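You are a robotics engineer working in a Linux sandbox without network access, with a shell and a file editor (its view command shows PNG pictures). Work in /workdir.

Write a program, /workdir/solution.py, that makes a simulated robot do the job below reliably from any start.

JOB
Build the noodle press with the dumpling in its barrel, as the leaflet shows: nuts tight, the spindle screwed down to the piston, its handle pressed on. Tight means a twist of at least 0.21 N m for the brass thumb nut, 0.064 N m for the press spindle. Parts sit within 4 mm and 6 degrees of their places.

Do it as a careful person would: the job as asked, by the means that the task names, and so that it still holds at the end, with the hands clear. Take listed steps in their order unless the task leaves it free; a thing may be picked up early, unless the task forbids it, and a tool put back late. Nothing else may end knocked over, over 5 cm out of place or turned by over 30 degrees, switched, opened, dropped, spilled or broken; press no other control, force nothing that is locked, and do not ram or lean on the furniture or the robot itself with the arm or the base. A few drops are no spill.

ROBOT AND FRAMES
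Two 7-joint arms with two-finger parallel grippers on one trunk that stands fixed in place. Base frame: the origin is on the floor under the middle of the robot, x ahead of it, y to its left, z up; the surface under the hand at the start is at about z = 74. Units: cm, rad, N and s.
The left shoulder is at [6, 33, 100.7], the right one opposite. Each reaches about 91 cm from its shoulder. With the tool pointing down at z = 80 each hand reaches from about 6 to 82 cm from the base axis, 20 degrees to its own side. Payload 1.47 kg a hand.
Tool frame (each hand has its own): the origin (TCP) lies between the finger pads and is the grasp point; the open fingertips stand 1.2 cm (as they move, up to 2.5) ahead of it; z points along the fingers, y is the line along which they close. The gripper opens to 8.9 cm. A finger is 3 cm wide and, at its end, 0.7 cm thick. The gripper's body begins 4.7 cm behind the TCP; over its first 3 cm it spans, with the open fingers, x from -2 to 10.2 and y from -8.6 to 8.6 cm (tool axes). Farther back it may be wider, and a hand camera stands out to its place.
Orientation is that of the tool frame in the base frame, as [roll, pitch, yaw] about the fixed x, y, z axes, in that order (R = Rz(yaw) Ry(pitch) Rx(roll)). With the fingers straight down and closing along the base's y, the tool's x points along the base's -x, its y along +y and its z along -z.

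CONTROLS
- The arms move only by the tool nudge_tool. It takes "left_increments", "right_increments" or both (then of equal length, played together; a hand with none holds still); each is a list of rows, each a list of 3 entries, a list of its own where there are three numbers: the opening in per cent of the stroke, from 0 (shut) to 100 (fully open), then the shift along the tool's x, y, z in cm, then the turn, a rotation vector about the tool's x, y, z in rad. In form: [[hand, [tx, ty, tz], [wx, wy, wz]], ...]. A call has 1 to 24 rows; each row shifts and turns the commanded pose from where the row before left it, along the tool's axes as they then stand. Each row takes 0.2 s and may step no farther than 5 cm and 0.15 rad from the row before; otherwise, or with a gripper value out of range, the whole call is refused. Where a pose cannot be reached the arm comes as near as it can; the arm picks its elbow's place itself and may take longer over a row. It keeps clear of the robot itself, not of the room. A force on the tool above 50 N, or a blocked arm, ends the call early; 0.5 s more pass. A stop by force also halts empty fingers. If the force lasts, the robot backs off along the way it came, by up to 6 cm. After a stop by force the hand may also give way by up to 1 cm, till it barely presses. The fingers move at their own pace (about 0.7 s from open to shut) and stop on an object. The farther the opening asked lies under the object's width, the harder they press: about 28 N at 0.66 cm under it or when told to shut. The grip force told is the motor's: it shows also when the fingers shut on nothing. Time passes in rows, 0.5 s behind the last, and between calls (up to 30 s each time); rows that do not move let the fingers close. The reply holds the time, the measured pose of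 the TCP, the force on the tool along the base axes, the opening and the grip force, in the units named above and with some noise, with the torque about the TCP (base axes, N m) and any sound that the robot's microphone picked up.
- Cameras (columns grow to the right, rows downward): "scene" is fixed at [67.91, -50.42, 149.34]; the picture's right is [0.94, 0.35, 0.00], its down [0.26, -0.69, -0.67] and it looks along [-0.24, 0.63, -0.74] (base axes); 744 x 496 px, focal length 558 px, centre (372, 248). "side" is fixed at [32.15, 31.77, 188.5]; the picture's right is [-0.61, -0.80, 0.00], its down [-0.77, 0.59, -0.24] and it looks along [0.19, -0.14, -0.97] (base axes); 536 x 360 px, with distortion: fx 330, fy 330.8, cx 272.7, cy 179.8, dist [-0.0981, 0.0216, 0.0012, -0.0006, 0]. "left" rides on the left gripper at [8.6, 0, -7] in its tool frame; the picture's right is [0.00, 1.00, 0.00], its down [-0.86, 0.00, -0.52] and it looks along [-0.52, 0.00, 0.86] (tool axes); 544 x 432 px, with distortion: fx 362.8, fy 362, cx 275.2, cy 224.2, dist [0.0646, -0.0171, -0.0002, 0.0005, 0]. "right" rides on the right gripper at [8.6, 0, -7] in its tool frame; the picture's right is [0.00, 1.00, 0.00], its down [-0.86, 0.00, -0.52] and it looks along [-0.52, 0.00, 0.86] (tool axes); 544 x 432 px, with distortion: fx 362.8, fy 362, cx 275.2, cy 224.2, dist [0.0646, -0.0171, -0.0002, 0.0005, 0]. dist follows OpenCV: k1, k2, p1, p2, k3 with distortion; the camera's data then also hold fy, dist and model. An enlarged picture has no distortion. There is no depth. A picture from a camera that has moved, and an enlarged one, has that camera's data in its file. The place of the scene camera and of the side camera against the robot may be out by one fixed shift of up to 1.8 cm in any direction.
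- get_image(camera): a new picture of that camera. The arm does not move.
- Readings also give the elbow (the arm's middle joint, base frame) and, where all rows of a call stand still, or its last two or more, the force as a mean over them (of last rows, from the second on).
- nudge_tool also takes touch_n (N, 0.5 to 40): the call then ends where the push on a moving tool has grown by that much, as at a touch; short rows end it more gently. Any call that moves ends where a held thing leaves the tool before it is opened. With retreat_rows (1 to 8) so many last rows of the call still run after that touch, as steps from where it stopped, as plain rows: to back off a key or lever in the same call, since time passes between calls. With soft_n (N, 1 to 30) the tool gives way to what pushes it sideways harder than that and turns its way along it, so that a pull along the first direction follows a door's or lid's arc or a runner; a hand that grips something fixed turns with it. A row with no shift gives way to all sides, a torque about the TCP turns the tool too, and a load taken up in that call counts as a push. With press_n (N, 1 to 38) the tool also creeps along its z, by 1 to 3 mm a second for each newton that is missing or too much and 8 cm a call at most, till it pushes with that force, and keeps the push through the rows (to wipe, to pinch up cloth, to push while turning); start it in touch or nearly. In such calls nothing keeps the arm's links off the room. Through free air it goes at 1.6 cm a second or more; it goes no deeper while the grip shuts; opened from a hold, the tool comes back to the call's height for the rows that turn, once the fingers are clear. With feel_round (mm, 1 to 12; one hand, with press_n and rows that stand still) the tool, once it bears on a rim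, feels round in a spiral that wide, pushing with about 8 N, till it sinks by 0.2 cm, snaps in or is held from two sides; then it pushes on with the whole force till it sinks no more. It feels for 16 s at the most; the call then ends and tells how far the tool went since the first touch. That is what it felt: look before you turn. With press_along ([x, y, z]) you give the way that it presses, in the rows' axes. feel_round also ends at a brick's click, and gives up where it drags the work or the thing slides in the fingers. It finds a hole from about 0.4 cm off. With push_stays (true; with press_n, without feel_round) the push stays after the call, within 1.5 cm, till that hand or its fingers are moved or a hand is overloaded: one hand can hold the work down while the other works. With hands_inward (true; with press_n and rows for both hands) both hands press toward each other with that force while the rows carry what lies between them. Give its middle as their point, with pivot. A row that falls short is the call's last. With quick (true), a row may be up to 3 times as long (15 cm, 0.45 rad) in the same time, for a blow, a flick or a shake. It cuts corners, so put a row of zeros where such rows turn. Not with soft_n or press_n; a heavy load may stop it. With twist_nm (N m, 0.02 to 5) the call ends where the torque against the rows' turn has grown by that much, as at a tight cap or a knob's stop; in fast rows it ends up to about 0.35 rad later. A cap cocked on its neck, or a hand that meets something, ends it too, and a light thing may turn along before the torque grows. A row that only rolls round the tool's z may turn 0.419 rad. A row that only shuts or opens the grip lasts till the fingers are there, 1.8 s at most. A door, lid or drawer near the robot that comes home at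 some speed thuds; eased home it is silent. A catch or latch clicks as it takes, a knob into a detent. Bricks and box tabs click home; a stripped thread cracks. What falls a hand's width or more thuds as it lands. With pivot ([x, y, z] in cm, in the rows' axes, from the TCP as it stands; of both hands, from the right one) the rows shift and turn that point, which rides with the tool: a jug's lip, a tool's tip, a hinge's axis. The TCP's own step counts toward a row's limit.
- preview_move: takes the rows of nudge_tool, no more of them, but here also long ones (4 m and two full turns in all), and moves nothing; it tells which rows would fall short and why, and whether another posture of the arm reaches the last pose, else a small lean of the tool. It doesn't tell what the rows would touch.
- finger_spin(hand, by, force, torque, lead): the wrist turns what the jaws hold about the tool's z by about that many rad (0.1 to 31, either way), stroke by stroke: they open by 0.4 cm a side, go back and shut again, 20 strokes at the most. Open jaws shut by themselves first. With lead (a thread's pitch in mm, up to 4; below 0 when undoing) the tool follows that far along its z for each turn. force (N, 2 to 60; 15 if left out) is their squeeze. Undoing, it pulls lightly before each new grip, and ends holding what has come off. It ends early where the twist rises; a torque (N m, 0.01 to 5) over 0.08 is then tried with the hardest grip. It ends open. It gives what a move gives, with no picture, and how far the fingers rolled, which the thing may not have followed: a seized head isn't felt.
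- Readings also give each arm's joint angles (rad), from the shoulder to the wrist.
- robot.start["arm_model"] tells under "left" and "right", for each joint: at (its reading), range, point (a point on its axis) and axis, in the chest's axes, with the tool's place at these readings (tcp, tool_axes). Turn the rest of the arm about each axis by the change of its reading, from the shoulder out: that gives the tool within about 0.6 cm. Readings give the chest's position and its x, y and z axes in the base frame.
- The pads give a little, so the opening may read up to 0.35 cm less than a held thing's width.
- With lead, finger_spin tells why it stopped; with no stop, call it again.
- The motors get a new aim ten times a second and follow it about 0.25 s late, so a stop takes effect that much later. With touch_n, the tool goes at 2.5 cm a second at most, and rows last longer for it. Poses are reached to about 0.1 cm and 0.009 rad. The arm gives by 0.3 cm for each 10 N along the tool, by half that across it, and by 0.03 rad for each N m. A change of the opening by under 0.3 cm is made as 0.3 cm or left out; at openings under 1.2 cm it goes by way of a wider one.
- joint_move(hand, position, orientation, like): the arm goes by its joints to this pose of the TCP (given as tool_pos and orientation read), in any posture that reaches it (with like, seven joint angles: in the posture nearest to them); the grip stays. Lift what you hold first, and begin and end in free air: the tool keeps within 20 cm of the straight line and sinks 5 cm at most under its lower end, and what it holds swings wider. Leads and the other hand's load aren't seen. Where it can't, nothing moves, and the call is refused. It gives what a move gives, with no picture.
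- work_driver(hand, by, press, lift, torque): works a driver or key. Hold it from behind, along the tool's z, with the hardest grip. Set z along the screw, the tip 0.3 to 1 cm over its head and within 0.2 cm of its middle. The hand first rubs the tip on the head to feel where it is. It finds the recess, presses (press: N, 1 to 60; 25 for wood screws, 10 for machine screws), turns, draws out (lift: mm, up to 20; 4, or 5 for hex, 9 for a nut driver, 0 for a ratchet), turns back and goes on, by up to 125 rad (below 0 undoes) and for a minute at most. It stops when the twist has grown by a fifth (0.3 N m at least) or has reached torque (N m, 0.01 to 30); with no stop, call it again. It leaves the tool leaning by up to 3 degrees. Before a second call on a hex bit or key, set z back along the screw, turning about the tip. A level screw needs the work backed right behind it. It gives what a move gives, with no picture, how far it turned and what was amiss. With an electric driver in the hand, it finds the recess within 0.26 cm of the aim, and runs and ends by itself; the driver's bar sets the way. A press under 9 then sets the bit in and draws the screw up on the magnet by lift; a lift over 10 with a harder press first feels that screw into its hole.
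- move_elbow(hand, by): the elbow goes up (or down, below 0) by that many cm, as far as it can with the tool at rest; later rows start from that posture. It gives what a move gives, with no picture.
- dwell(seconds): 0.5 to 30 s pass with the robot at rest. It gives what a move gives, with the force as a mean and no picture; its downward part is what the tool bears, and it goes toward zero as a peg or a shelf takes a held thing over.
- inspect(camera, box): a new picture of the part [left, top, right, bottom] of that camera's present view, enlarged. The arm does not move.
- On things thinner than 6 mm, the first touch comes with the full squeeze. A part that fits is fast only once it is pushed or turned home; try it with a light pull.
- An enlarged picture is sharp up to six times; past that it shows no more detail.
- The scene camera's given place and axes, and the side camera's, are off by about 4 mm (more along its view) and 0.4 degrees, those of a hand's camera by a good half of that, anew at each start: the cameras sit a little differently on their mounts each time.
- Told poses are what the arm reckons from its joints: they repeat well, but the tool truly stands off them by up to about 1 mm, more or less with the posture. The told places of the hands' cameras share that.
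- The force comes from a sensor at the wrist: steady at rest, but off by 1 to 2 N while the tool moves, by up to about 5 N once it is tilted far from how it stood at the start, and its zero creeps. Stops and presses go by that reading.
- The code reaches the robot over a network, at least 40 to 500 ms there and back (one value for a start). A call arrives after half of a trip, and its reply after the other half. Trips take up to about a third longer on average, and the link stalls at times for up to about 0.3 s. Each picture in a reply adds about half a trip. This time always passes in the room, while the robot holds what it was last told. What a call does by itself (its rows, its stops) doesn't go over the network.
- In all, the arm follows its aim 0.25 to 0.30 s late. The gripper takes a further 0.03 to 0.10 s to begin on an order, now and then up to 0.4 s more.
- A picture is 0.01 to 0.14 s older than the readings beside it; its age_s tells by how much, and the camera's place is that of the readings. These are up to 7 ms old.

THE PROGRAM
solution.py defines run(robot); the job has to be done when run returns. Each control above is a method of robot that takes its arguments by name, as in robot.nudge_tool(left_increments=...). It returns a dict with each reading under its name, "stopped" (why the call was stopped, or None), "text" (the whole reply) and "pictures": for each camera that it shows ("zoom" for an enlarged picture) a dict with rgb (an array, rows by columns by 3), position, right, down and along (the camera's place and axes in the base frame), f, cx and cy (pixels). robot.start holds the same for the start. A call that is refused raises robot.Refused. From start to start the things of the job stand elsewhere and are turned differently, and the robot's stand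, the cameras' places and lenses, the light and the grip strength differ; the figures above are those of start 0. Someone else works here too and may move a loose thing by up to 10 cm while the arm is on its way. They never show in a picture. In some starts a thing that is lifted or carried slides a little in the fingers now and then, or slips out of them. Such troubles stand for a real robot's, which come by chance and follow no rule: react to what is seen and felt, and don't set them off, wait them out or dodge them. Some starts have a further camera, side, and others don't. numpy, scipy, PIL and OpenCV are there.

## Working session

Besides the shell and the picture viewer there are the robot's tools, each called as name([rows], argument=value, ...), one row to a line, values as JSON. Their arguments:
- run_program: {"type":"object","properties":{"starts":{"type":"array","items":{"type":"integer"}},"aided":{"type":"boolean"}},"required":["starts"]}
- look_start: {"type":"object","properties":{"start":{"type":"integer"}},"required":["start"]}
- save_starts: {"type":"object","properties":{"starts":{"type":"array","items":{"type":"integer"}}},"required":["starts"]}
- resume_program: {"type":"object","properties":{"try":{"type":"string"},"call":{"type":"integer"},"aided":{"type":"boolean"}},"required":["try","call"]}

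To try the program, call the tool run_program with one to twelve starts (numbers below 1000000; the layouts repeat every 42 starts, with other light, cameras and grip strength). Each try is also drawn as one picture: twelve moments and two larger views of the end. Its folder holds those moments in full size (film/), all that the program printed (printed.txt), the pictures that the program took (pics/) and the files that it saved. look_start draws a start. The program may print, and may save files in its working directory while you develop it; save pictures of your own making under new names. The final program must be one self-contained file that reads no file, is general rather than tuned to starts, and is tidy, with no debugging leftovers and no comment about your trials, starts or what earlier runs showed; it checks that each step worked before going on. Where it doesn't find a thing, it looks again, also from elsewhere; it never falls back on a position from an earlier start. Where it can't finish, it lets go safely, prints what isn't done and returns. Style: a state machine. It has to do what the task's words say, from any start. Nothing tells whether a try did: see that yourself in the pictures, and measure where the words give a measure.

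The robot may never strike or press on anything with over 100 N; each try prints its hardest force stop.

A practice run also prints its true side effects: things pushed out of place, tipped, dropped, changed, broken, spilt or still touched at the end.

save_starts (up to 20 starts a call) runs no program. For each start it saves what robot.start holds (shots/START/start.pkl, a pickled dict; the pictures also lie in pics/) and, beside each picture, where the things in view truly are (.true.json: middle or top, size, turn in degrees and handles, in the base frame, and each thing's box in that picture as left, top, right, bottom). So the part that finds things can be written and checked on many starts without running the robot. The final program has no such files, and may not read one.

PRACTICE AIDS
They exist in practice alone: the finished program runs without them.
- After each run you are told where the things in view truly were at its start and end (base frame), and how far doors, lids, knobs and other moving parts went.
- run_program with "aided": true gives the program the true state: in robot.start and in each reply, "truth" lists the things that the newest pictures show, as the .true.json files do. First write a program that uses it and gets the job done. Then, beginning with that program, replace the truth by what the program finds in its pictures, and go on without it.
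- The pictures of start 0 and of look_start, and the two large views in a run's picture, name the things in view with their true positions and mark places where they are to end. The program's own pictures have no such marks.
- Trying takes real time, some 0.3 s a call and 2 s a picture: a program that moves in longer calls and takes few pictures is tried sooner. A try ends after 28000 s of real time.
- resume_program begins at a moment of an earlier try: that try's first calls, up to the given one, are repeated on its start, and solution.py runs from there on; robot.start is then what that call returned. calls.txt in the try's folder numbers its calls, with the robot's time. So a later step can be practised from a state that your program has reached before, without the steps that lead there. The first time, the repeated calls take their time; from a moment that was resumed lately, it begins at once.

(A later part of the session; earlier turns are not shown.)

View /workdir/v/a.png

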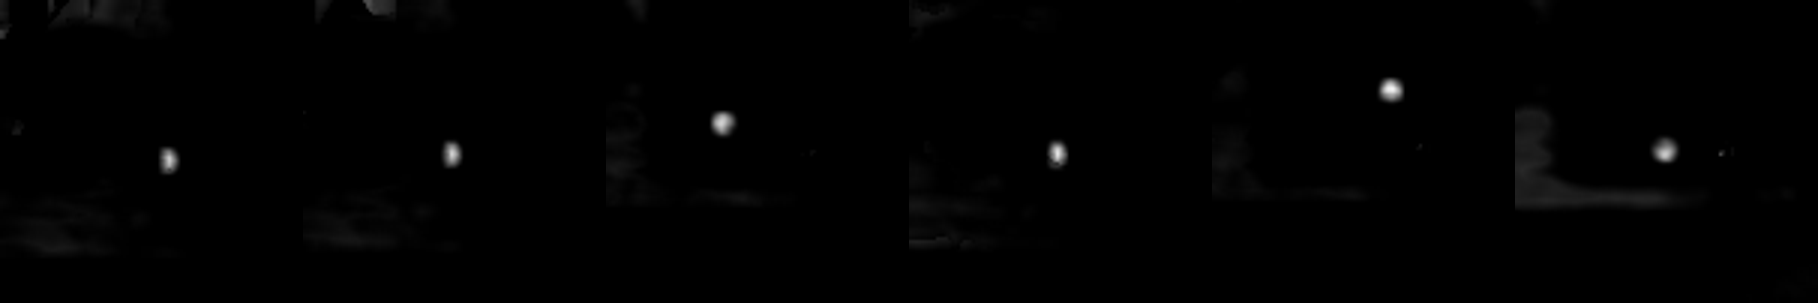

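```bash
cd /workdir; ls; wc -l src/*.py; cat src/a_geometry.py src/b_parts.py
```

```text
dev
pics
runs
shots
solution.py
src
start0
tools
v
  202 src/a_geometry.py
  131 src/b_parts.py
  423 src/c_vision.py
  166 src/d_arm.py
  281 src/e_plan.py
  560 src/f_job.py
 1763 total
"""Builds the noodle press from the parts on the two trays, in the leaflet's order.

Parts are found by fitting their drawn shapes to the edges in the hand cameras' pictures.
Lengths are in cm, angles in rad, forces in N and twists in N m.
"""
import contextlib
import copy
import enum
import functools
import itertools
import math
import re
from dataclasses import dataclass, replace

import cv2
import numpy as np
from scipy.spatial.transform import Rotation

# ---------------------------------------------------------------------------- geometry

UP = np.array([0.0, 0.0, 1.0])
THIRD = 2 * math.pi / 3
rad = math.radians
norm = np.linalg.norm


def rot(vector):
    return Rotation.from_rotvec(vector).as_matrix()


def rotvec(matrix):
    return Rotation.from_matrix(matrix).as_rotvec()


def wrap(angle, period=2 * math.pi):
    return (angle + period / 2) % period - period / 2


def polar(radius, angle, z=0.0):
    return np.array([radius * math.cos(angle), radius * math.sin(angle), z])


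def heading(vector):
    return math.atan2(vector[1], vector[0])


class Pose:
    """A place p and a turn R; `a @ b` chains two poses and `a(points)` maps points."""

    def __init__(self, p=(0, 0, 0), R=None):
        self.p = np.array(p, float)
        self.R = np.eye(3) if R is None else R

    def __matmul__(self, other):
        return Pose(self.p + self.R @ other.p, self.R @ other.R)

    def __call__(self, points):
        return np.asarray(points) @ self.R.T + self.p

    def __add__(self, shift):
        return Pose(self.p + shift, self.R)

    def local(self, points):
        return (np.asarray(points) - self.p) @ self.R

    def inverse(self):
        return Pose(-self.R.T @ self.p, self.R.T)

    @property
    def yaw(self):
        return math.atan2(self.R[1, 0] - self.R[0, 1], self.R[0, 0] + self.R[1, 1])

    @property
    def tilt(self):
        return math.acos(min(1.0, max(-1.0, self.R[2, 2])))


def upright(p=(0, 0, 0), yaw=0.0):
    return Pose(p, rot(yaw * UP))


def tool_axes(facing, lean=0.0, roll=0.0):
    """Fingers down, the camera on the side `facing`, then leant that way and rolled sideways."""
    return rot(facing * UP) @ rot([roll, 0, 0]) @ rot([0, -lean, 0]) @ np.diag([1.0, -1, -1])


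class Prism:
    """A convex polygon, grown by a radius that changes with height: (z, radius) pairs."""

    def __init__(self, profile, corners=((0, 0),), pose=None, hole=False):
        self.z, self.r = np.array(profile, float).T
        self.corners = np.array(corners, float)[:, :2]
        self.pose = pose or Pose()
        self.hole = hole

    def distance(self, points):
        """Roughly the distance of points from the surface, below zero inside."""
        points = self.pose.local(points)
        x, y, z = points[..., 0], points[..., 1], points[..., 2]
        if len(self.corners) == 1:
            across = np.hypot(x - self.corners[0, 0], y - self.corners[0, 1])
        else:
            across, inside = np.inf, len(self.corners) > 2
            for a, b in zip(self.corners, np.roll(self.corners, -1, 0)):
                (ex, ey), dx, dy = b - a, x - a[0], y - a[1]
                t = np.clip((dx * ex + dy * ey) / (ex * ex + ey * ey), 0, 1)
                across = np.minimum(across, np.hypot(dx - t * ex, dy - t * ey))
                inside = inside & (ex * dy > ey * dx)
            across = np.where(inside, -across, across)
        ends = np.maximum(self.z[0] - z, z - self.z[-1]) - (0.1 if self.hole else 0)
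        return np.maximum(across - np.interp(z, self.z, self.r), ends)

    def ring(self, z, radius, spacing):
        """Points round the prism at one height, and the tangents there."""
        def middles(length, least=0):
            count = max(least, round(length / spacing))
            return (np.arange(count) + 0.5) / max(count, 1)

        points, angles = [], []
        after = np.roll(self.corners, -1, 0)
        bend = 2 * math.pi / len(self.corners)
        for a, b in zip(self.corners, after):
            normal = heading(b - a) - math.pi / 2
            run = middles(norm(b - a), 2 if norm(b - a) else 0)
            arc = middles(radius * bend, round(bend * 1.3) if radius else 0)
            points += [a + run[:, None] * (b - a), np.tile(b, (len(arc), 1))]
            angles += [np.full(len(run), normal), normal + bend * arc]
        angles = np.concatenate(angles)
        cos, sin, zero = np.cos(angles), np.sin(angles), np.zeros(len(angles))
        points = np.c_[np.concatenate(points) + radius * np.c_[cos, sin], zero + z]
        return self.pose(points), np.c_[-sin, cos, zero] @ self.pose.R.T

    def flanks(self, eye, spacing):
        """Points on the outline of a round prism's side as seen from eye, and the tangents."""
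        eye = self.pose.local(eye) - [*self.corners[0], 0]
        for z0, z1, r0, r1 in zip(self.z, self.z[1:], self.r, self.r[1:]):
            if len(self.corners) > 1 or self.hole or z1 - z0 < spacing / 2:
                continue
            slope = (r1 - r0) / (z1 - z0)
            cosine = (r0 + slope * (eye[2] - z0)) / (norm(eye[:2]) + 1e-9)
            count = round((z1 - z0) / spacing + 0.5)
            t = ((np.arange(count) + 0.5) / count)[:, None]
            for side in (-1, 1) if abs(cosine) < 1 else ():
                angle = heading(eye) + side * math.acos(cosine)
                a, b = polar(r0, angle, z0), polar(r1, angle, z1)
                points = a + t * (b - a) + [*self.corners[0], 0]
                yield self.pose(points), np.tile(self.pose.R @ (b - a) / norm(b - a), (count, 1))


class Shape:
    """Prisms less the holes in them.

    It looks the same after a turn by period (0: after any turn). Of a smooth shape only the
    outline shows as an edge.
    """

    def __init__(self, *prisms, period=0.0, smooth=False):
        self.prisms, self.period, self.smooth = prisms, period, smooth
        skin, rings = [], []
        for prism in prisms:
            levels = np.union1d(prism.z[[0, -1]], np.arange(prism.z[0], prism.z[-1], 0.8))
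            skin += [prism.ring(z, np.interp(z, prism.z, prism.r), 0.8)[0] for z in levels]
            for z, radius in zip(prism.z, prism.r):
                points, tangents = prism.ring(z, radius, 0.2 + 0.04 * (radius + np.ptp(prism.corners)))
                solids = [other for other in prisms if other is not prism and not (other.hole or prism.hole)]
                free = np.ones(len(points), bool)
                for other in solids:
                    free &= other.distance(points + (0.01 if z < prism.z[-1] else -0.01) * UP) > 0
                rings.append((points[free], tangents[free]))
        self.skin, self.rings = np.concatenate(skin), rings
        self.height = self.skin[:, 2].max()
        self.radius = norm(self.skin[:, :2], axis=1).max()
        self.middle = self.height / 2 * UP

    def distance(self, points):
        distance = np.inf
        for prism in self.prisms:
            own = prism.distance(points)
            distance = np.maximum(distance, -own) if prism.hole else np.minimum(distance, own)
        return distance

    def resting(self, tilt):
        """The pose in which the shape lies on the floor over the origin, tipped that far about its y axis."""
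        R = rot([0, tilt, 0])
        return Pose([-(R @ self.middle)[0], 0, -(self.skin @ R[2]).min()], R)

    def hides(self, points, eye, through=False):
        """Which points the shape hides from eye (with through: also which it stands behind)."""
        rays = eye - points
        rays /= norm(rays, axis=1, keepdims=True)
        steps = np.r_[0.06:0.7:0.12, 0.8:4:0.25, 4:max(self.height, self.radius) + 4:0.5]
        steps = np.r_[steps, -steps[:16]] if through else steps
        return self.distance(points[:, None] + steps[:, None] * rays[:, None]).min(1) < -0.012

    def edges(self, eye):
        """Points on the edges that show from eye, and their tangents, in the shape's frame."""
        found = self.rings + [flank for prism in self.prisms for flank in prism.flanks(eye, 0.4)]
        points, tangents = (np.concatenate(each) for each in zip(*found))
        rays = eye - points
        seen = np.abs((rays * tangents).sum(1)) < 0.9 * norm(rays, axis=1) + (np.abs(tangents[:, 2]) > 0.9) * 99
        seen &= (np.abs(self.distance(points)) < 0.03) & ~self.hides(points, eye, self.smooth)
        return points[seen], tangents[seen]


# ------------------------------------------------------------------------------- parts

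TABLE = 74.0        # height of the table's top
TRAY = 74.4         # height of the trays' floors
RIM = 75.4          # height of the trays' rims
LEG_CIRCLE = 7.2    # from the press's axis to its legs
DISH_WALL = 0.64    # how far from its axis the fingers lie on the dish's wall
CORNERS = [polar(LEG_CIRCLE, k * THIRD) for k in range(3)]


def tube(radius, z0, z1, **rest):
    return Prism([(z0, radius), (z1, radius)], **rest)


def square(side):
    return [polar(side / math.sqrt(2), (k + 0.5) * math.pi / 2) for k in range(4)]


SHAPES = {
    "foot": Shape(
        Prism([(0, 9.8), (1.0, 9.8), (1.4, 9.3)]), tube(4.8, 1.4, 1.7), tube(4.42, 1.6, 1.7, hole=True),
        *[tube(1.4, 1.4, 3.2, corners=[c]) for c in CORNERS],
        *[tube(0, 0.5, 3.2, corners=square(1.02), pose=upright(c, heading(c)), hole=True) for c in CORNERS],
        period=THIRD),
    "dish": Shape(Prism([(0, 4.2), (1.7, 5.2)]), Prism([(0.25, 4.0), (1.7, 5.05)], hole=True)),
    "leg": Shape(
        tube(0, 0, 1.7, corners=square(1.0)), tube(0.83, 1.7, 7.68), Prism([(7.68, 0.39), (19.9, 0.39)])),
    "plate": Shape(
        tube(1.6, 0, 0.8, corners=CORNERS), tube(3.07, 0, 0.8, hole=True),
        *[tube(0.44, 0, 0.8, corners=[c], hole=True) for c in CORNERS], period=THIRD),
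    "cup": Shape(tube(3.01, 0, 2.38), tube(3.49, 0.8, 1.0), tube(2.74, 0.42, 2.38, hole=True)),
    "barrel": Shape(tube(2.68, 0, 6.18), tube(2.39, 0, 6.18, hole=True)),
    "dumpling": Shape(
        Prism([(0, 1.3), (0.1, 1.7), (0.4, 2.0), (0.8, 2.1), (2.6, 2.1), (3.0, 2.0), (3.3, 1.7), (3.4, 1.3)]),
        smooth=True),
    "piston": Shape(tube(2.3, 0, 1.2), tube(0.79, 1.2, 5.15)),
    "sleeve": Shape(tube(0.79, 0, 9.48), tube(0.44, 0, 9.48, hole=True)),
    "yoke": Shape(
        *[tube(1.25, 0, 0.8, corners=[(0, 0, 0), c]) for c in CORNERS], tube(1.68, 0, 1.95),
        tube(0.7, 0, 1.95, hole=True), *[tube(0.44, 0, 0.8, corners=[c], hole=True) for c in CORNERS],
        period=THIRD),
    "nut": Shape(tube(0.75, 0, 0.42), tube(1.35, 0.42, 1.38), tube(0.44, 0, 1.38, hole=True)),
    "spindle": Shape(tube(0.65, 0, 6.05), tube(1.46, 6.05, 7.25), tube(0.49, 7.25, 8.5)),
    "handle": Shape(
        tube(1.08, 0, 2.47),
        *[tube(radius, start, end, pose=Pose(1.75 * UP, rot([side * math.pi / 2, 0, 0])))
          for side in (-1, 1) for radius, start, end in ((0.37, 0.5, 3.1), (0.78, 3.0, 7.5))],
        period=math.pi),
    "holder": Shape(tube(1.3, 0, 2.0)),
}


@dataclass(eq=False)
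class Body:
    """A part and where it is believed to be."""
    kind: str
    pose: Pose

    @property
    def shape(self):
        return SHAPES[self.kind]

    @property
    def middle(self):
        return self.pose(self.shape.middle)

    @property
    def top(self):
        return self.pose(self.shape.height * UP)

    @property
    def skin(self):
        return self.pose(self.shape.skin)

    @property
    def is_toppled(self):
        return self.pose.tilt > 0.8


@dataclass
class Thread:
    home: float     # height of the part's underside above the table when it is tight
    pitch: float
    tight: float    # the least twist that it has to take


@dataclass
class Step:
    """One picture of the leaflet."""
    kind: str
    guide: str              # the part that it goes on or in
    seat: float             # height of its underside above the table where it is let go
    entry: float            # how far it slides along its guide on the way there
    width: float            # between the pads
    opening: float          # of the fingers as they come and go
    tips: float             # height of the lowest fingertip above its underside
    leans: tuple = (0,)     # of the hand that holds it, in degrees
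    pushes: tuple = (8, 8)  # the forces that seat it, tried in turn; none: it is left to slide in
    squeeze: float = 0.0    # the opening asked as the fingers close
    count: int = 1
    thread: Thread = None
    probes: tuple = ()      # flat spots beside its place, on which its lower end can be felt
    falls: tuple = ()       # the tilts, in degrees, at which it may lie after a fall

    @property
    def back(self):
        """How far along its axis the hand comes in on the part."""
        return SHAPES[self.kind].height - self.tips + 2.5


LEAFLET = [
    Step("dish", "foot", 1.4, 0.6, 0.5, 1.6, 1.06, (1, -1), pushes=(4, 4)),
    Step("leg", "foot", 1.5, 1.7, 0.8, 5.5, 13.7, (0, 15, 30, 40), pushes=(4, 4, 14), count=3,
         probes=((0, 3, -0.1), (0, -3, -0.1))),
    Step("plate", "leg", 9.2, 12.2, 2.54, 3.5, 0.15),
    Step("cup", "plate", 9.2, 0.8, 6.04, 7.8, 1.15, (0, 15, -15), falls=(109, 180)),
    Step("barrel", "cup", 9.6, 2.0, 5.35, 7.3, 3.2, (0, 15, -15, 30), falls=(90,)),
    Step("dumpling", "barrel", 14.2, 1.6, 4.2, 5.8, 1.8, (0, 15, -15, 30), pushes=(), squeeze=3.72,
         falls=(90,)),
    Step("piston", "barrel", 13.0, 2.8, 1.6, 3.5, 3.1, (0, 15, -15, 25), pushes=(3, 3), falls=(111,)),
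    Step("sleeve", "leg", 10.0, 11.4, 1.58, 3.5, 6.0, (0, 15, 30, 40), count=3, falls=(90,)),
    Step("yoke", "leg", 19.5, 1.9, 3.38, 5.0, 0.95, (0, 8, -8)),
    Step("nut", "leg", 21.04, 0.4, 2.77, 4.4, 0.3, (0, 10, -10, 20), pushes=(4, 4), count=3,
         thread=Thread(20.3, 0.125, 0.21), falls=(90, 180)),
    Step("spindle", "yoke", 20.35, 1.15, 2.89, 4.6, 5.0, (0, 15, 30, 40), pushes=(4, 4),
         thread=Thread(18.2, 0.35, 0.064), probes=[polar(3.2, k * THIRD, -0.05) for k in range(3)]),
    Step("handle", "spindle", 25.5, 1.2, 2.2, 4.0, 0.9, (0, 10, -10, 20, -20), pushes=(19, 19)),
]
STEPS = {step.kind: step for step in LEAFLET}
```

```bash
cd /workdir; cat src/c_vision.py
```

```text
# ------------------------------------------------------------------------------ vision

CAMERA = np.array([8.6, 0.0, -7.0])      # a hand camera's place in the tool frame
SIGHT = np.array([-0.516, 0.0, 0.856])   # and the way it looks
FAINT, CLEAR = 0.27, 0.45                # the least likeness of a part that is there, and of one in plain view


def fingertip(width):
    """How far the fingertips stand ahead of the TCP at an opening."""
    return math.sqrt(5.5 ** 2 - (width / 2 - 0.9) ** 2) - 3.0


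def hand_boxes(width):
    """The hand as boxes in the tool frame, [lowest corner, highest corner]; fingers first."""
    end, half = fingertip(width), width / 2
    knuckle = min(half + 5.3, 0.27 * width + 6.2)
    finger = [[(-1.5, half, end - 1), (1.5, half + 0.7, end)],
              [(-1.5, half, end - 4.2), (1.5, half + 1.5, end - 1)],
              [(-1.2, half + 0.3, end - 6), (1.2, half + 2.8, end - 3.0)],
              [(-0.7, half + 1, end - 10), (0.7, knuckle, end - 5.5)]]
    mirrored = [[(lo[0], -hi[1], lo[2]), (hi[0], -lo[1], hi[2])] for lo, hi in finger]
    return np.array(finger + mirrored + [
        [(-2.6, -5.1, -8), (2.6, 5.1, -4.7)], [(-3.6, -5.1, -16), (3.6, 5.1, -8)],
        [(-5.5, -1.6, -12), (-3.2, 1.6, -8.4)], [(-5, -5, -30), (5, 5, -16)],
        [(3.6, -0.5, -13), (7.1, 0.5, -10)], [(7.1, -0.5, -12), (8.5, 0.5, -9)],
        [(7.6, -1.2, -10), (11, 1.2, -6.7)]], float)


class View:
    """A picture without distortion, its camera's pose, and the hand that carries the camera."""

    def __init__(self, picture, tool, width, mount):
        self.f, self.centre = picture["f"], np.array([picture["cx"], picture["cy"]])
        rgb = np.ascontiguousarray(picture["rgb"], np.uint8)
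        if "dist" in picture:
            def matrix(fy):
                return np.array([[self.f, 0, picture["cx"] - 0.5], [0, fy, picture["cy"] - 0.5], [0, 0, 1]])
            maps = cv2.initUndistortRectifyMap(matrix(picture.get("fy", self.f)), np.array(picture["dist"], float),
                                               None, matrix(self.f), rgb.shape[1::-1], cv2.CV_32FC1)
            rgb = cv2.remap(rgb, *maps, cv2.INTER_LINEAR, borderMode=cv2.BORDER_REPLICATE)
        self.rgb = cv2.GaussianBlur(rgb.astype(np.float32), (0, 0), 0.8)
        self.tone = np.sqrt(self.rgb + 4)
        self.size = np.array(rgb.shape[1::-1])
        axes = np.array([picture[key] for key in ("right", "down", "along")], float).T
        self.told = Pose(picture["position"], Rotation.from_matrix(axes).as_matrix())
        self.tool, self.width, self.fields = tool, width, {}
        self.remount(mount)

    def remount(self, mount):
        """Corrects the camera's pose by a shift and a turn in the tool frame."""
        R, self.mount = self.tool.R, mount.copy()
        self.camera = Pose(self.told.p + R @ mount[:3], rot(R @ mount[3:]) @ self.told.R)

    def at(self, tool):
        """The same camera with the hand elsewhere, to tell what it would show."""
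        view = copy.copy(self)
        view.tool, view.camera = tool, tool @ self.tool.inverse() @ self.camera
        return view

    def project(self, points):
        """Pixel coordinates and depths of points."""
        local = self.camera.local(points)
        depth = np.maximum(local[..., 2], 0.1)
        return local[..., :2] * (self.f / depth[..., None]) + self.centre - 0.5, depth

    def normals(self, points, tangents):
        """Unit normals, in the picture, of edges through points."""
        normals = np.cross(self.camera.local(points), tangents @ self.camera.R)[..., :2]
        return normals / (norm(normals, axis=-1, keepdims=True) + 1e-9)

    def shows(self, points):
        """Which points lie in the picture and not behind the fingers."""
        pixels, depth = self.project(points)
        shown = ((pixels > 9) & (pixels < self.size - 10)).all(-1) & (depth > 1)
        rays = self.tool.local(points) - CAMERA + 1e-9
        for box in hand_boxes(self.width)[:8]:
            low, high = (box[0] - CAMERA) / rays, (box[1] - CAMERA) / rays
            enter, leave = np.minimum(low, high).max(-1), np.maximum(low, high).min(-1)
            shown &= (enter > leave) | (enter > 0.98)
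        return shown

    @staticmethod
    def sample(image, pixels):
        found = cv2.remap(image, pixels.reshape(-1, pixels.shape[-2], 2).astype(np.float32), None, cv2.INTER_LINEAR)
        return found.reshape(*pixels.shape[:-1], -1)

    def colours(self, points):
        return self.sample(self.rgb, self.project(points)[0])

    def field(self, blur):
        """The edges' direction at each pixel, as a doubled angle's cosine and sine; zero where none."""
        blur = round(2 ** (round(2 * math.log2(max(blur, 0.7))) / 2), 1)
        if blur not in self.fields:
            tone = cv2.GaussianBlur(self.tone, (0, 0), max(0.3 * blur, 0.3))
            dx, dy = cv2.Sobel(tone, -1, 1, 0, scale=0.125), cv2.Sobel(tone, -1, 0, 1, scale=0.125)
            xx, yy, xy = ((a * b).sum(-1) for a, b in ((dx, dx), (dy, dy), (dx, dy)))
            tensor = cv2.GaussianBlur(np.dstack([xx - yy, 2 * xy, xx + yy]), (0, 0), blur)
            floor = 2 * np.median(tensor[::4, ::4, 2]) + 0.02 / blur
            self.fields[blur] = tensor[..., :2] / (tensor[..., 2:] + floor)
        return self.fields[blur]

    def agreement(self, pixels, normals, blur):
        """How well the picture's edges run as expected at the pixels: 1 fully, 0 by chance."""
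        found = self.sample(self.field(blur), pixels)
        x, y = normals[..., 0], normals[..., 1]
        return found[..., 0] * (x * x - y * y) + found[..., 1] * 2 * x * y

    def nearest_edges(self, pixels, normals, reach):
        """Distances in pixels along the normals to the likeliest edge, and weights for them."""
        steps = np.linspace(-1, 1, 33) * reach[:, None]
        line = pixels[:, None] + steps[..., None] * normals[:, None]
        aside = normals[:, None, ::-1] * [1, -1]
        ahead, behind = (sum(self.sample(self.rgb, line + shift * aside + side * normals[:, None])
                             for shift in (-1.5, 0, 1.5)) / 3 for side in (1, -1))
        strength = norm(ahead - behind, axis=-1) / (2 * np.sqrt(ahead.mean((1, 2)) + 4)[:, None])
        peak = np.zeros(strength.shape, bool)
        peak[:, 1:-1] = (strength[:, 1:-1] > strength[:, :-2]) & (strength[:, 1:-1] >= strength[:, 2:])
        trust = strength ** 2 / (strength ** 2 + 0.25)
        likely = peak * trust * strength ** 0.3 * np.exp(-2 * np.linspace(-1, 1, 33) ** 2)
        best, rows = np.clip(likely.argmax(1), 1, 31), np.arange(len(pixels))
        before, at, after = (strength[rows, best + k] for k in (-1, 0, 1))
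        fine = np.clip((before - after) / (2 * (before - 2 * at + after) - 1e-9), -0.5, 0.5)
        return steps[rows, best] + fine * reach / 16, (peak * trust)[rows, best]


def outline(bodies, view, others=()):
    """The bodies' edges that nothing known hides in a view: points and tangents."""
    found, eye = [], view.camera.p
    for body in bodies:
        points, tangents = body.shape.edges(body.pose.local(eye))
        points, tangents = body.pose(points), tangents @ body.pose.R.T
        shown = visible(points, view, {*bodies, *others} - {body})
        found.append((points[shown], tangents[shown]))
    return tuple(np.concatenate(each) for each in zip(*found))


def visible(points, view, bodies):
    """Which points a view shows past some bodies."""
    shown = view.shows(points)
    for body in bodies:
        if shown.any():
            shown[shown] = ~screens(body, points[shown], view.camera.p)
    return shown


def screens(body, points, eye):
    """Which points a body hides from eye."""
    points, eye = body.pose.local(points), body.pose.local(eye)
    rays = eye - points + 1e-9
    low, high = (body.shape.skin.min(0) - points) / rays, (body.shape.skin.max(0) - points) / rays
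    enter = np.maximum(np.minimum(low, high).max(1), 0.1 / norm(rays, axis=1))
    leave = np.minimum(np.maximum(low, high).min(1), 1)
    near, hidden = enter < leave, np.zeros(len(points), bool)
    if near.any():
        along = np.linspace(enter[near], leave[near], 20).T
        hidden[near] = body.shape.distance(points[near, None] + along[..., None] * rays[near, None]).min(1) < 0
    return hidden


def balance(normals):
    """Weights that let edges of all directions count alike, so that mere stripes score nothing."""
    sector = (np.arctan2(normals[:, 1], normals[:, 0]) * 4 / math.pi).round().astype(int) % 4
    weights = 1 / (np.bincount(sector)[sector] + 4)
    return weights / weights.sum()


def likeness(views, bodies, others=()):
    """How well the views' edges agree with the bodies', up to 1; None where too little shows."""
    scores = []
    for view in views:
        points, tangents = outline(bodies, view, others)
        if len(points) >= 16:
            (pixels, depth), normals = view.project(points), view.normals(points, tangents)
            scores.append(view.agreement(pixels, normals, 0.05 * view.f / depth.mean()) @ balance(normals))
    return float(np.mean(scores)) if scores else None


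class Group:
    """Bodies that move as one, by about `play` along and about the axes of `frame`."""

    def __init__(self, bodies, play, frame=None):
        self.bodies, self.play = bodies, np.array(play, float)
        self.frame = frame or upright(bodies[0].pose.p)
        self.motion = Pose()

    def move(self, amount):
        motion = self.frame @ Pose(amount[:3], rot(amount[3:])) @ self.frame.inverse()
        for body in self.bodies:
            body.pose = motion @ self.motion.inverse() @ body.pose
        self.motion = motion

    def pulls(self, view, points, tangents, reach):
        """How each edge point's error depends on the group's and the camera's motion; errors; weights."""
        points, tangents = self.motion(points), tangents @ self.motion.R.T
        (pixels, depth), normals = view.project(points), view.normals(points, tangents)
        errors, weights = view.nearest_edges(pixels, normals, np.maximum(reach * view.f / depth, 3))
        across = np.c_[normals, -((pixels - view.centre) * normals).sum(1) / view.f] @ view.camera.R.T
        own = np.c_[across @ self.frame.R, np.cross(points - self.motion(self.frame.p), across) @ self.frame.R]
        mount = -np.c_[across @ view.tool.R, np.cross(points - view.camera.p, across) @ view.tool.R]
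        return own, mount, errors * depth / view.f, weights / (0.02 + 0.003 * depth) ** 2


def fit(views, groups, reach, others=(), mount_play=np.zeros(6)):
    """Moves the groups onto the edges within reach in the views.

    With mount_play the camera's pose on the hand is fitted as well, and returned.
    """
    play = np.concatenate([group.play for group in groups] + [mount_play])
    free, x = play > 0, np.r_[np.zeros(6 * len(groups)), views[0].mount if views else np.zeros(6)]
    others = [*others, *(body for group in groups for body in group.bodies)]
    for turn in range(7):
        if turn in (0, 3):
            edges = []
            for (k, group), view in itertools.product(enumerate(groups), views):
                points, tangents = outline(group.bodies, view, others)
                if len(points):
                    edges.append((k, view, group.motion.local(points), tangents @ group.motion.R))
        if not edges:
            break
        found = []
        for k, view, points, tangents in edges:
            own, mount, errors, weights = groups[k].pulls(view, points, tangents, reach)
            rows = np.zeros((len(own), len(play)))
            rows[:, 6 * k:6 * k + 6], rows[:, -6:] = own, mount
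            found.append((rows[:, free], errors, weights))
        rows, errors, weights = (np.concatenate(each) for each in zip(*found))
        step, prior = np.zeros(free.sum()), play[free] ** -2
        for scale in np.array([1, 0.5, 0.3, 0.25]) * reach:
            weight = weights / (1 + ((errors - rows @ step) / scale) ** 2) ** 2
            step = np.linalg.solve(rows.T * weight @ rows + np.diag(prior),
                                   rows.T @ (weight * errors) - prior * x[free])
        x[free] += step
        for k, group in enumerate(groups):
            group.move(x[6 * k:6 * k + 6])
        if mount_play.any():
            for view in views:
                view.remount(x[-6:])
        reach = max(0.6 * reach, 0.12)
    return x[-6:]


def sample_edges(points, tangents, weights, count):
    """So many of some edge points and their tangents, drawn by weight."""
    few = np.searchsorted(np.cumsum(weights), (np.arange(count) + 0.5) / count)
    return points[few], tangents[few]


def best_move(views, bodies, moves, step, others):
    """That one of some moves, about step apart, after which bodies agree best with the views."""
    turns, shifts = np.array([move.R.T for move in moves]), np.array([move.p for move in moves])
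    scores = np.zeros(len(moves))
    for view in views:
        points, tangents = outline(bodies, view, others)
        if len(points):
            points, tangents = sample_edges(points, tangents, balance(view.normals(points, tangents)), 160)
            placed = points @ turns + shifts[:, None]
            pixels, depth = view.project(placed)
            normals = view.normals(placed, tangents @ turns)
            scores += view.agreement(pixels, normals, 0.4 * step * view.f / depth.mean()).mean(1)
    return moves[scores.argmax()]


def track(views, bodies, frame, play, moves, step, doubt, others):
    """Fits bodies where they are believed to be, or after one of some moves if that is better by doubt.

    Returns their likeness; where they do not show that is zero, and they stay as they were.
    """
    start, best = [body.pose for body in bodies], (FAINT, None)
    for move, handicap in ((Pose(), 0), (best_move(views, bodies, moves, step, others), doubt)):
        for body, pose in zip(bodies, start):
            body.pose = move @ pose
        for reach in (2 * step, 0.25):
            fit(views, [Group(bodies, play, move @ frame)], reach, others)
        score = (likeness(views, bodies, others) or 0) - handicap
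        if score > best[0]:
            best = (score, [body.pose for body in bodies])
    for body, pose in zip(bodies, best[1] or start):
        body.pose = pose
    return best[0] if best[1] else 0.0


def follow_sliding(views, bodies, step, count, others):
    """Tracks bodies that may have slid on their support, by up to count steps each way."""
    frame, has_yaw = upright(bodies[0].pose.p), bool(bodies[0].shape.period or bodies[0].is_toppled)
    shifts, turn = np.arange(-count, count + 1) * step, step / LEG_CIRCLE * has_yaw
    moves = [frame @ upright([x, y, 0], yaw) @ frame.inverse()
             for x, y, yaw in itertools.product(shifts, shifts, np.unique(np.arange(-3, 4) * turn))]
    return track(views, bodies, frame, [2 * step, 2 * step, 0, 0, 0, turn / 3], moves, step, 0.02, others)


def follow_leaning(views, body, others):
    """Tracks a body that may have ridden up in its seat and tilted."""
    frame, tilts = upright(body.pose.p), np.linspace(-0.3, 0.3, 31)
    moves = [frame @ Pose(lift * UP, rot([x, y, 0])) @ frame.inverse()
             for x, y, lift in itertools.product(tilts, tilts, (0, 0.5, 1))]
    return track(views, [body], frame, [0.3, 0.3, 0.3, 0.04, 0.04, 0], moves, 0.4, 0.02, others)


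def grid(centre, span, step, z):
    """Level points within span of centre, as rows by columns."""
    xs, ys = (middle + np.arange(-half, half + step / 2, step) for middle, half in zip(centre, span))
    return np.stack(np.broadcast_arrays(xs[:, None], ys, z), -1)


def grid_scores(views, kind, rest, places, yaws, step):
    """For each place and yaw, how well a part that rests there in pose `rest` agrees with the views."""
    shape, total, count = SHAPES[kind], np.zeros((len(places), len(yaws))), np.zeros(len(places))
    for view in views:
        rays = view.camera.p - places
        slants = np.round(np.arctan2(norm(rays[:, :2], axis=1), rays[:, 2]) / 0.25) * 0.25
        slants *= len(yaws) == 1
        shown = view.shows(places + rest(shape.middle)[2] * UP)
        for slant in np.unique(slants[shown]):
            some = np.flatnonzero(shown & (slants == slant))
            points, tangents = shape.edges(rest.local(35 * np.array([math.sin(slant), 0, math.cos(slant)])))
            points, tangents = rest(points), tangents @ rest.R.T
            points, tangents = sample_edges(points, tangents, balance(tangents @ rot([0, slant, 0])), 40)
            blur = 0.5 * step * view.f / norm(rays[some], axis=1).mean()
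            for k, yaw in enumerate(yaws):
                turns = np.arctan2(rays[some, 1], rays[some, 0]) if len(yaws) == 1 else np.array([yaw])
                turns = rot(turns[:, None] * UP).transpose(0, 2, 1)
                placed = places[some, None] + points @ turns
                normals = view.normals(placed, tangents @ turns)
                total[some, k] += view.agreement(view.project(placed)[0], normals, blur).mean(1)
            count[some] += 1
    return total / (count[:, None] + 0.3)


def is_pale(views, body, brightness):
    """Whether the top of a body shows whitish, and at least that bright."""
    spots = body.middle + [polar(1.2, angle, 1.2) for angle in range(6)]
    red, _, blue = np.median([view.colours(spots) for view in views] or np.zeros((1, 1, 3)), (0, 1))
    return red > brightness and 0.6 * red < blue < 1.25 * red


def brassiness(views, places, others):
    """How much yellower than the wood a grid of places looks in every view that shows them past the others."""
    least = np.full(places.shape[:2], np.inf)
    for view in views:
        red, green, blue = np.moveaxis(np.log(view.colours(places) + 10), -1, 0)
        shown = visible(places.reshape(-1, 3), view, others).reshape(least.shape)
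        tint, wood = 2 * green - red - blue, shown & (red > blue + 0.2)
        if wood.any():
            tint = cv2.blur(shown * np.clip(tint - np.median(tint[wood]), 0, 0.4), (4, 4))
            least = np.where(shown, np.minimum(least, tint), least)
    return np.nan_to_num(least, posinf=0)


def socket_yaw(views, foot):
    """The yaw at which the foot's sockets lie on dark spots."""
    yaws = np.arange(-THIRD / 2, THIRD / 2, 0.01)
    probes = np.array([polar(radius, k * math.pi / 3, 3.2) for radius in (0.25, 1.05) for k in range(6)])
    spots = foot.pose.p + [[polar(LEG_CIRCLE, yaw + k * THIRD) + probes for k in range(3)] for yaw in yaws]
    scores = np.zeros(len(yaws))
    for view in views:
        tone = np.log(view.colours(spots).sum(-1) + 15)
        contrast = np.median(tone[..., 6:], -1) - tone[..., :6].mean(-1)
        scores += (np.clip(contrast, -0.3, 1) * view.shows(spots).all(-1)).sum(1)
    return yaws[scores.argmax()]


def search(views, kind, rest, centre, span, floor, most, others):
    """The likeliest places of a part within span of centre, as (likeness, body).

    The part rests in pose `rest` on floor(places), which is not a number where it cannot be.
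    """
    shape = SHAPES[kind]
    period = shape.period if abs(rest.R[2, 2]) > 0.99 else 2 * math.pi
    size = norm(rest(shape.skin)[:, :2], axis=1).max()
    step = min(max(0.4, size / 8), 1.0)
    places, found = grid(centre, span, step, 0).reshape(-1, 3), []
    places[:, 2] = floor(places)
    places = places[~np.isnan(places[:, 2])]
    yaws = np.arange(0, period, step / size) if period else [0.0]
    scores = grid_scores(views, kind, rest, places, yaws, step)
    while len(found) < most and scores.max(initial=0) > 0.08:
        at, turn = np.unravel_index(scores.argmax(), scores.shape)
        scores[norm(places - places[at], axis=1) < 1.5] = 0
        near = grid(places[at], (step, step), step / 3, places[at, 2]).reshape(-1, 3)
        turns = yaws[turn] + np.linspace(-1, 1, 7) * step / size if period else yaws
        fine = grid_scores(views, kind, rest, near, turns, step / 2)
        at, turn = np.unravel_index(fine.argmax(), fine.shape)
        body = Body(kind, upright(near[at], turns[turn]) @ rest)
        seeing = [view for view in views if view.shows(body.middle)]
        if kind == "foot":
            fit(seeing, [Group([body], [0.5, 0.5, 0, 0, 0, 0])], 0.5, others)
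            body.pose = upright(body.pose.p, socket_yaw(views, body))
        fit(seeing, [Group([body], [0.5, 0.5, 0, 0, 0, 0.1 * bool(period)])], 0.4, others)
        score = likeness(seeing, [body], others) or 0.0
        found.append((score if kind != "dumpling" or is_pale(seeing, body, 80) else 0.0, body))
    return found


class Tray:
    """The rectangle of a blue tray."""

    def __init__(self, corners):
        self.pose = upright([*corners.mean(0), 0], wrap(heading(corners[1] - corners[0]), math.pi / 2))
        self.half = np.abs(self.pose.local(np.c_[corners, np.zeros(4)])).mean(0)[:2]
        x, y = self.half - 0.45
        self.rim = self.pose(tube(0, 0, 0, corners=[(x, y), (-x, y), (-x, -y), (x, -y)]).ring(RIM, 0, 0.5)[0])

    def depth(self, points):
        """How far inside the tray points lie."""
        return (self.half - np.abs(self.pose.local(points)[..., :2])).min(-1)


def find_trays(views, centre, span):
    places = grid(centre, span, 0.3, (TRAY + RIM) / 2)
    votes = np.zeros(places.shape[:2])
    for view in views:
        red, _, blue = np.moveaxis(view.colours(places), -1, 0)
        votes += view.shows(places) * np.where(blue > 1.25 * red + 5, 1, -1)
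    mask, trays = (votes > 0).astype(np.uint8), []
    for operation, size in ((cv2.MORPH_OPEN, 3), (cv2.MORPH_CLOSE, 11), (cv2.MORPH_OPEN, 7)):
        mask = cv2.morphologyEx(mask, operation, np.ones((size, size), np.uint8))
    for contour in cv2.findContours(mask, cv2.RETR_EXTERNAL, cv2.CHAIN_APPROX_NONE)[0]:
        if cv2.contourArea(cv2.convexHull(contour)) * 0.3 ** 2 > 300:
            points = places[contour[:, 0, 1], contour[:, 0, 0], :2]
            trays.append(Tray(cv2.boxPoints(cv2.minAreaRect(points.astype(np.float32))).astype(float)))
    return trays
```

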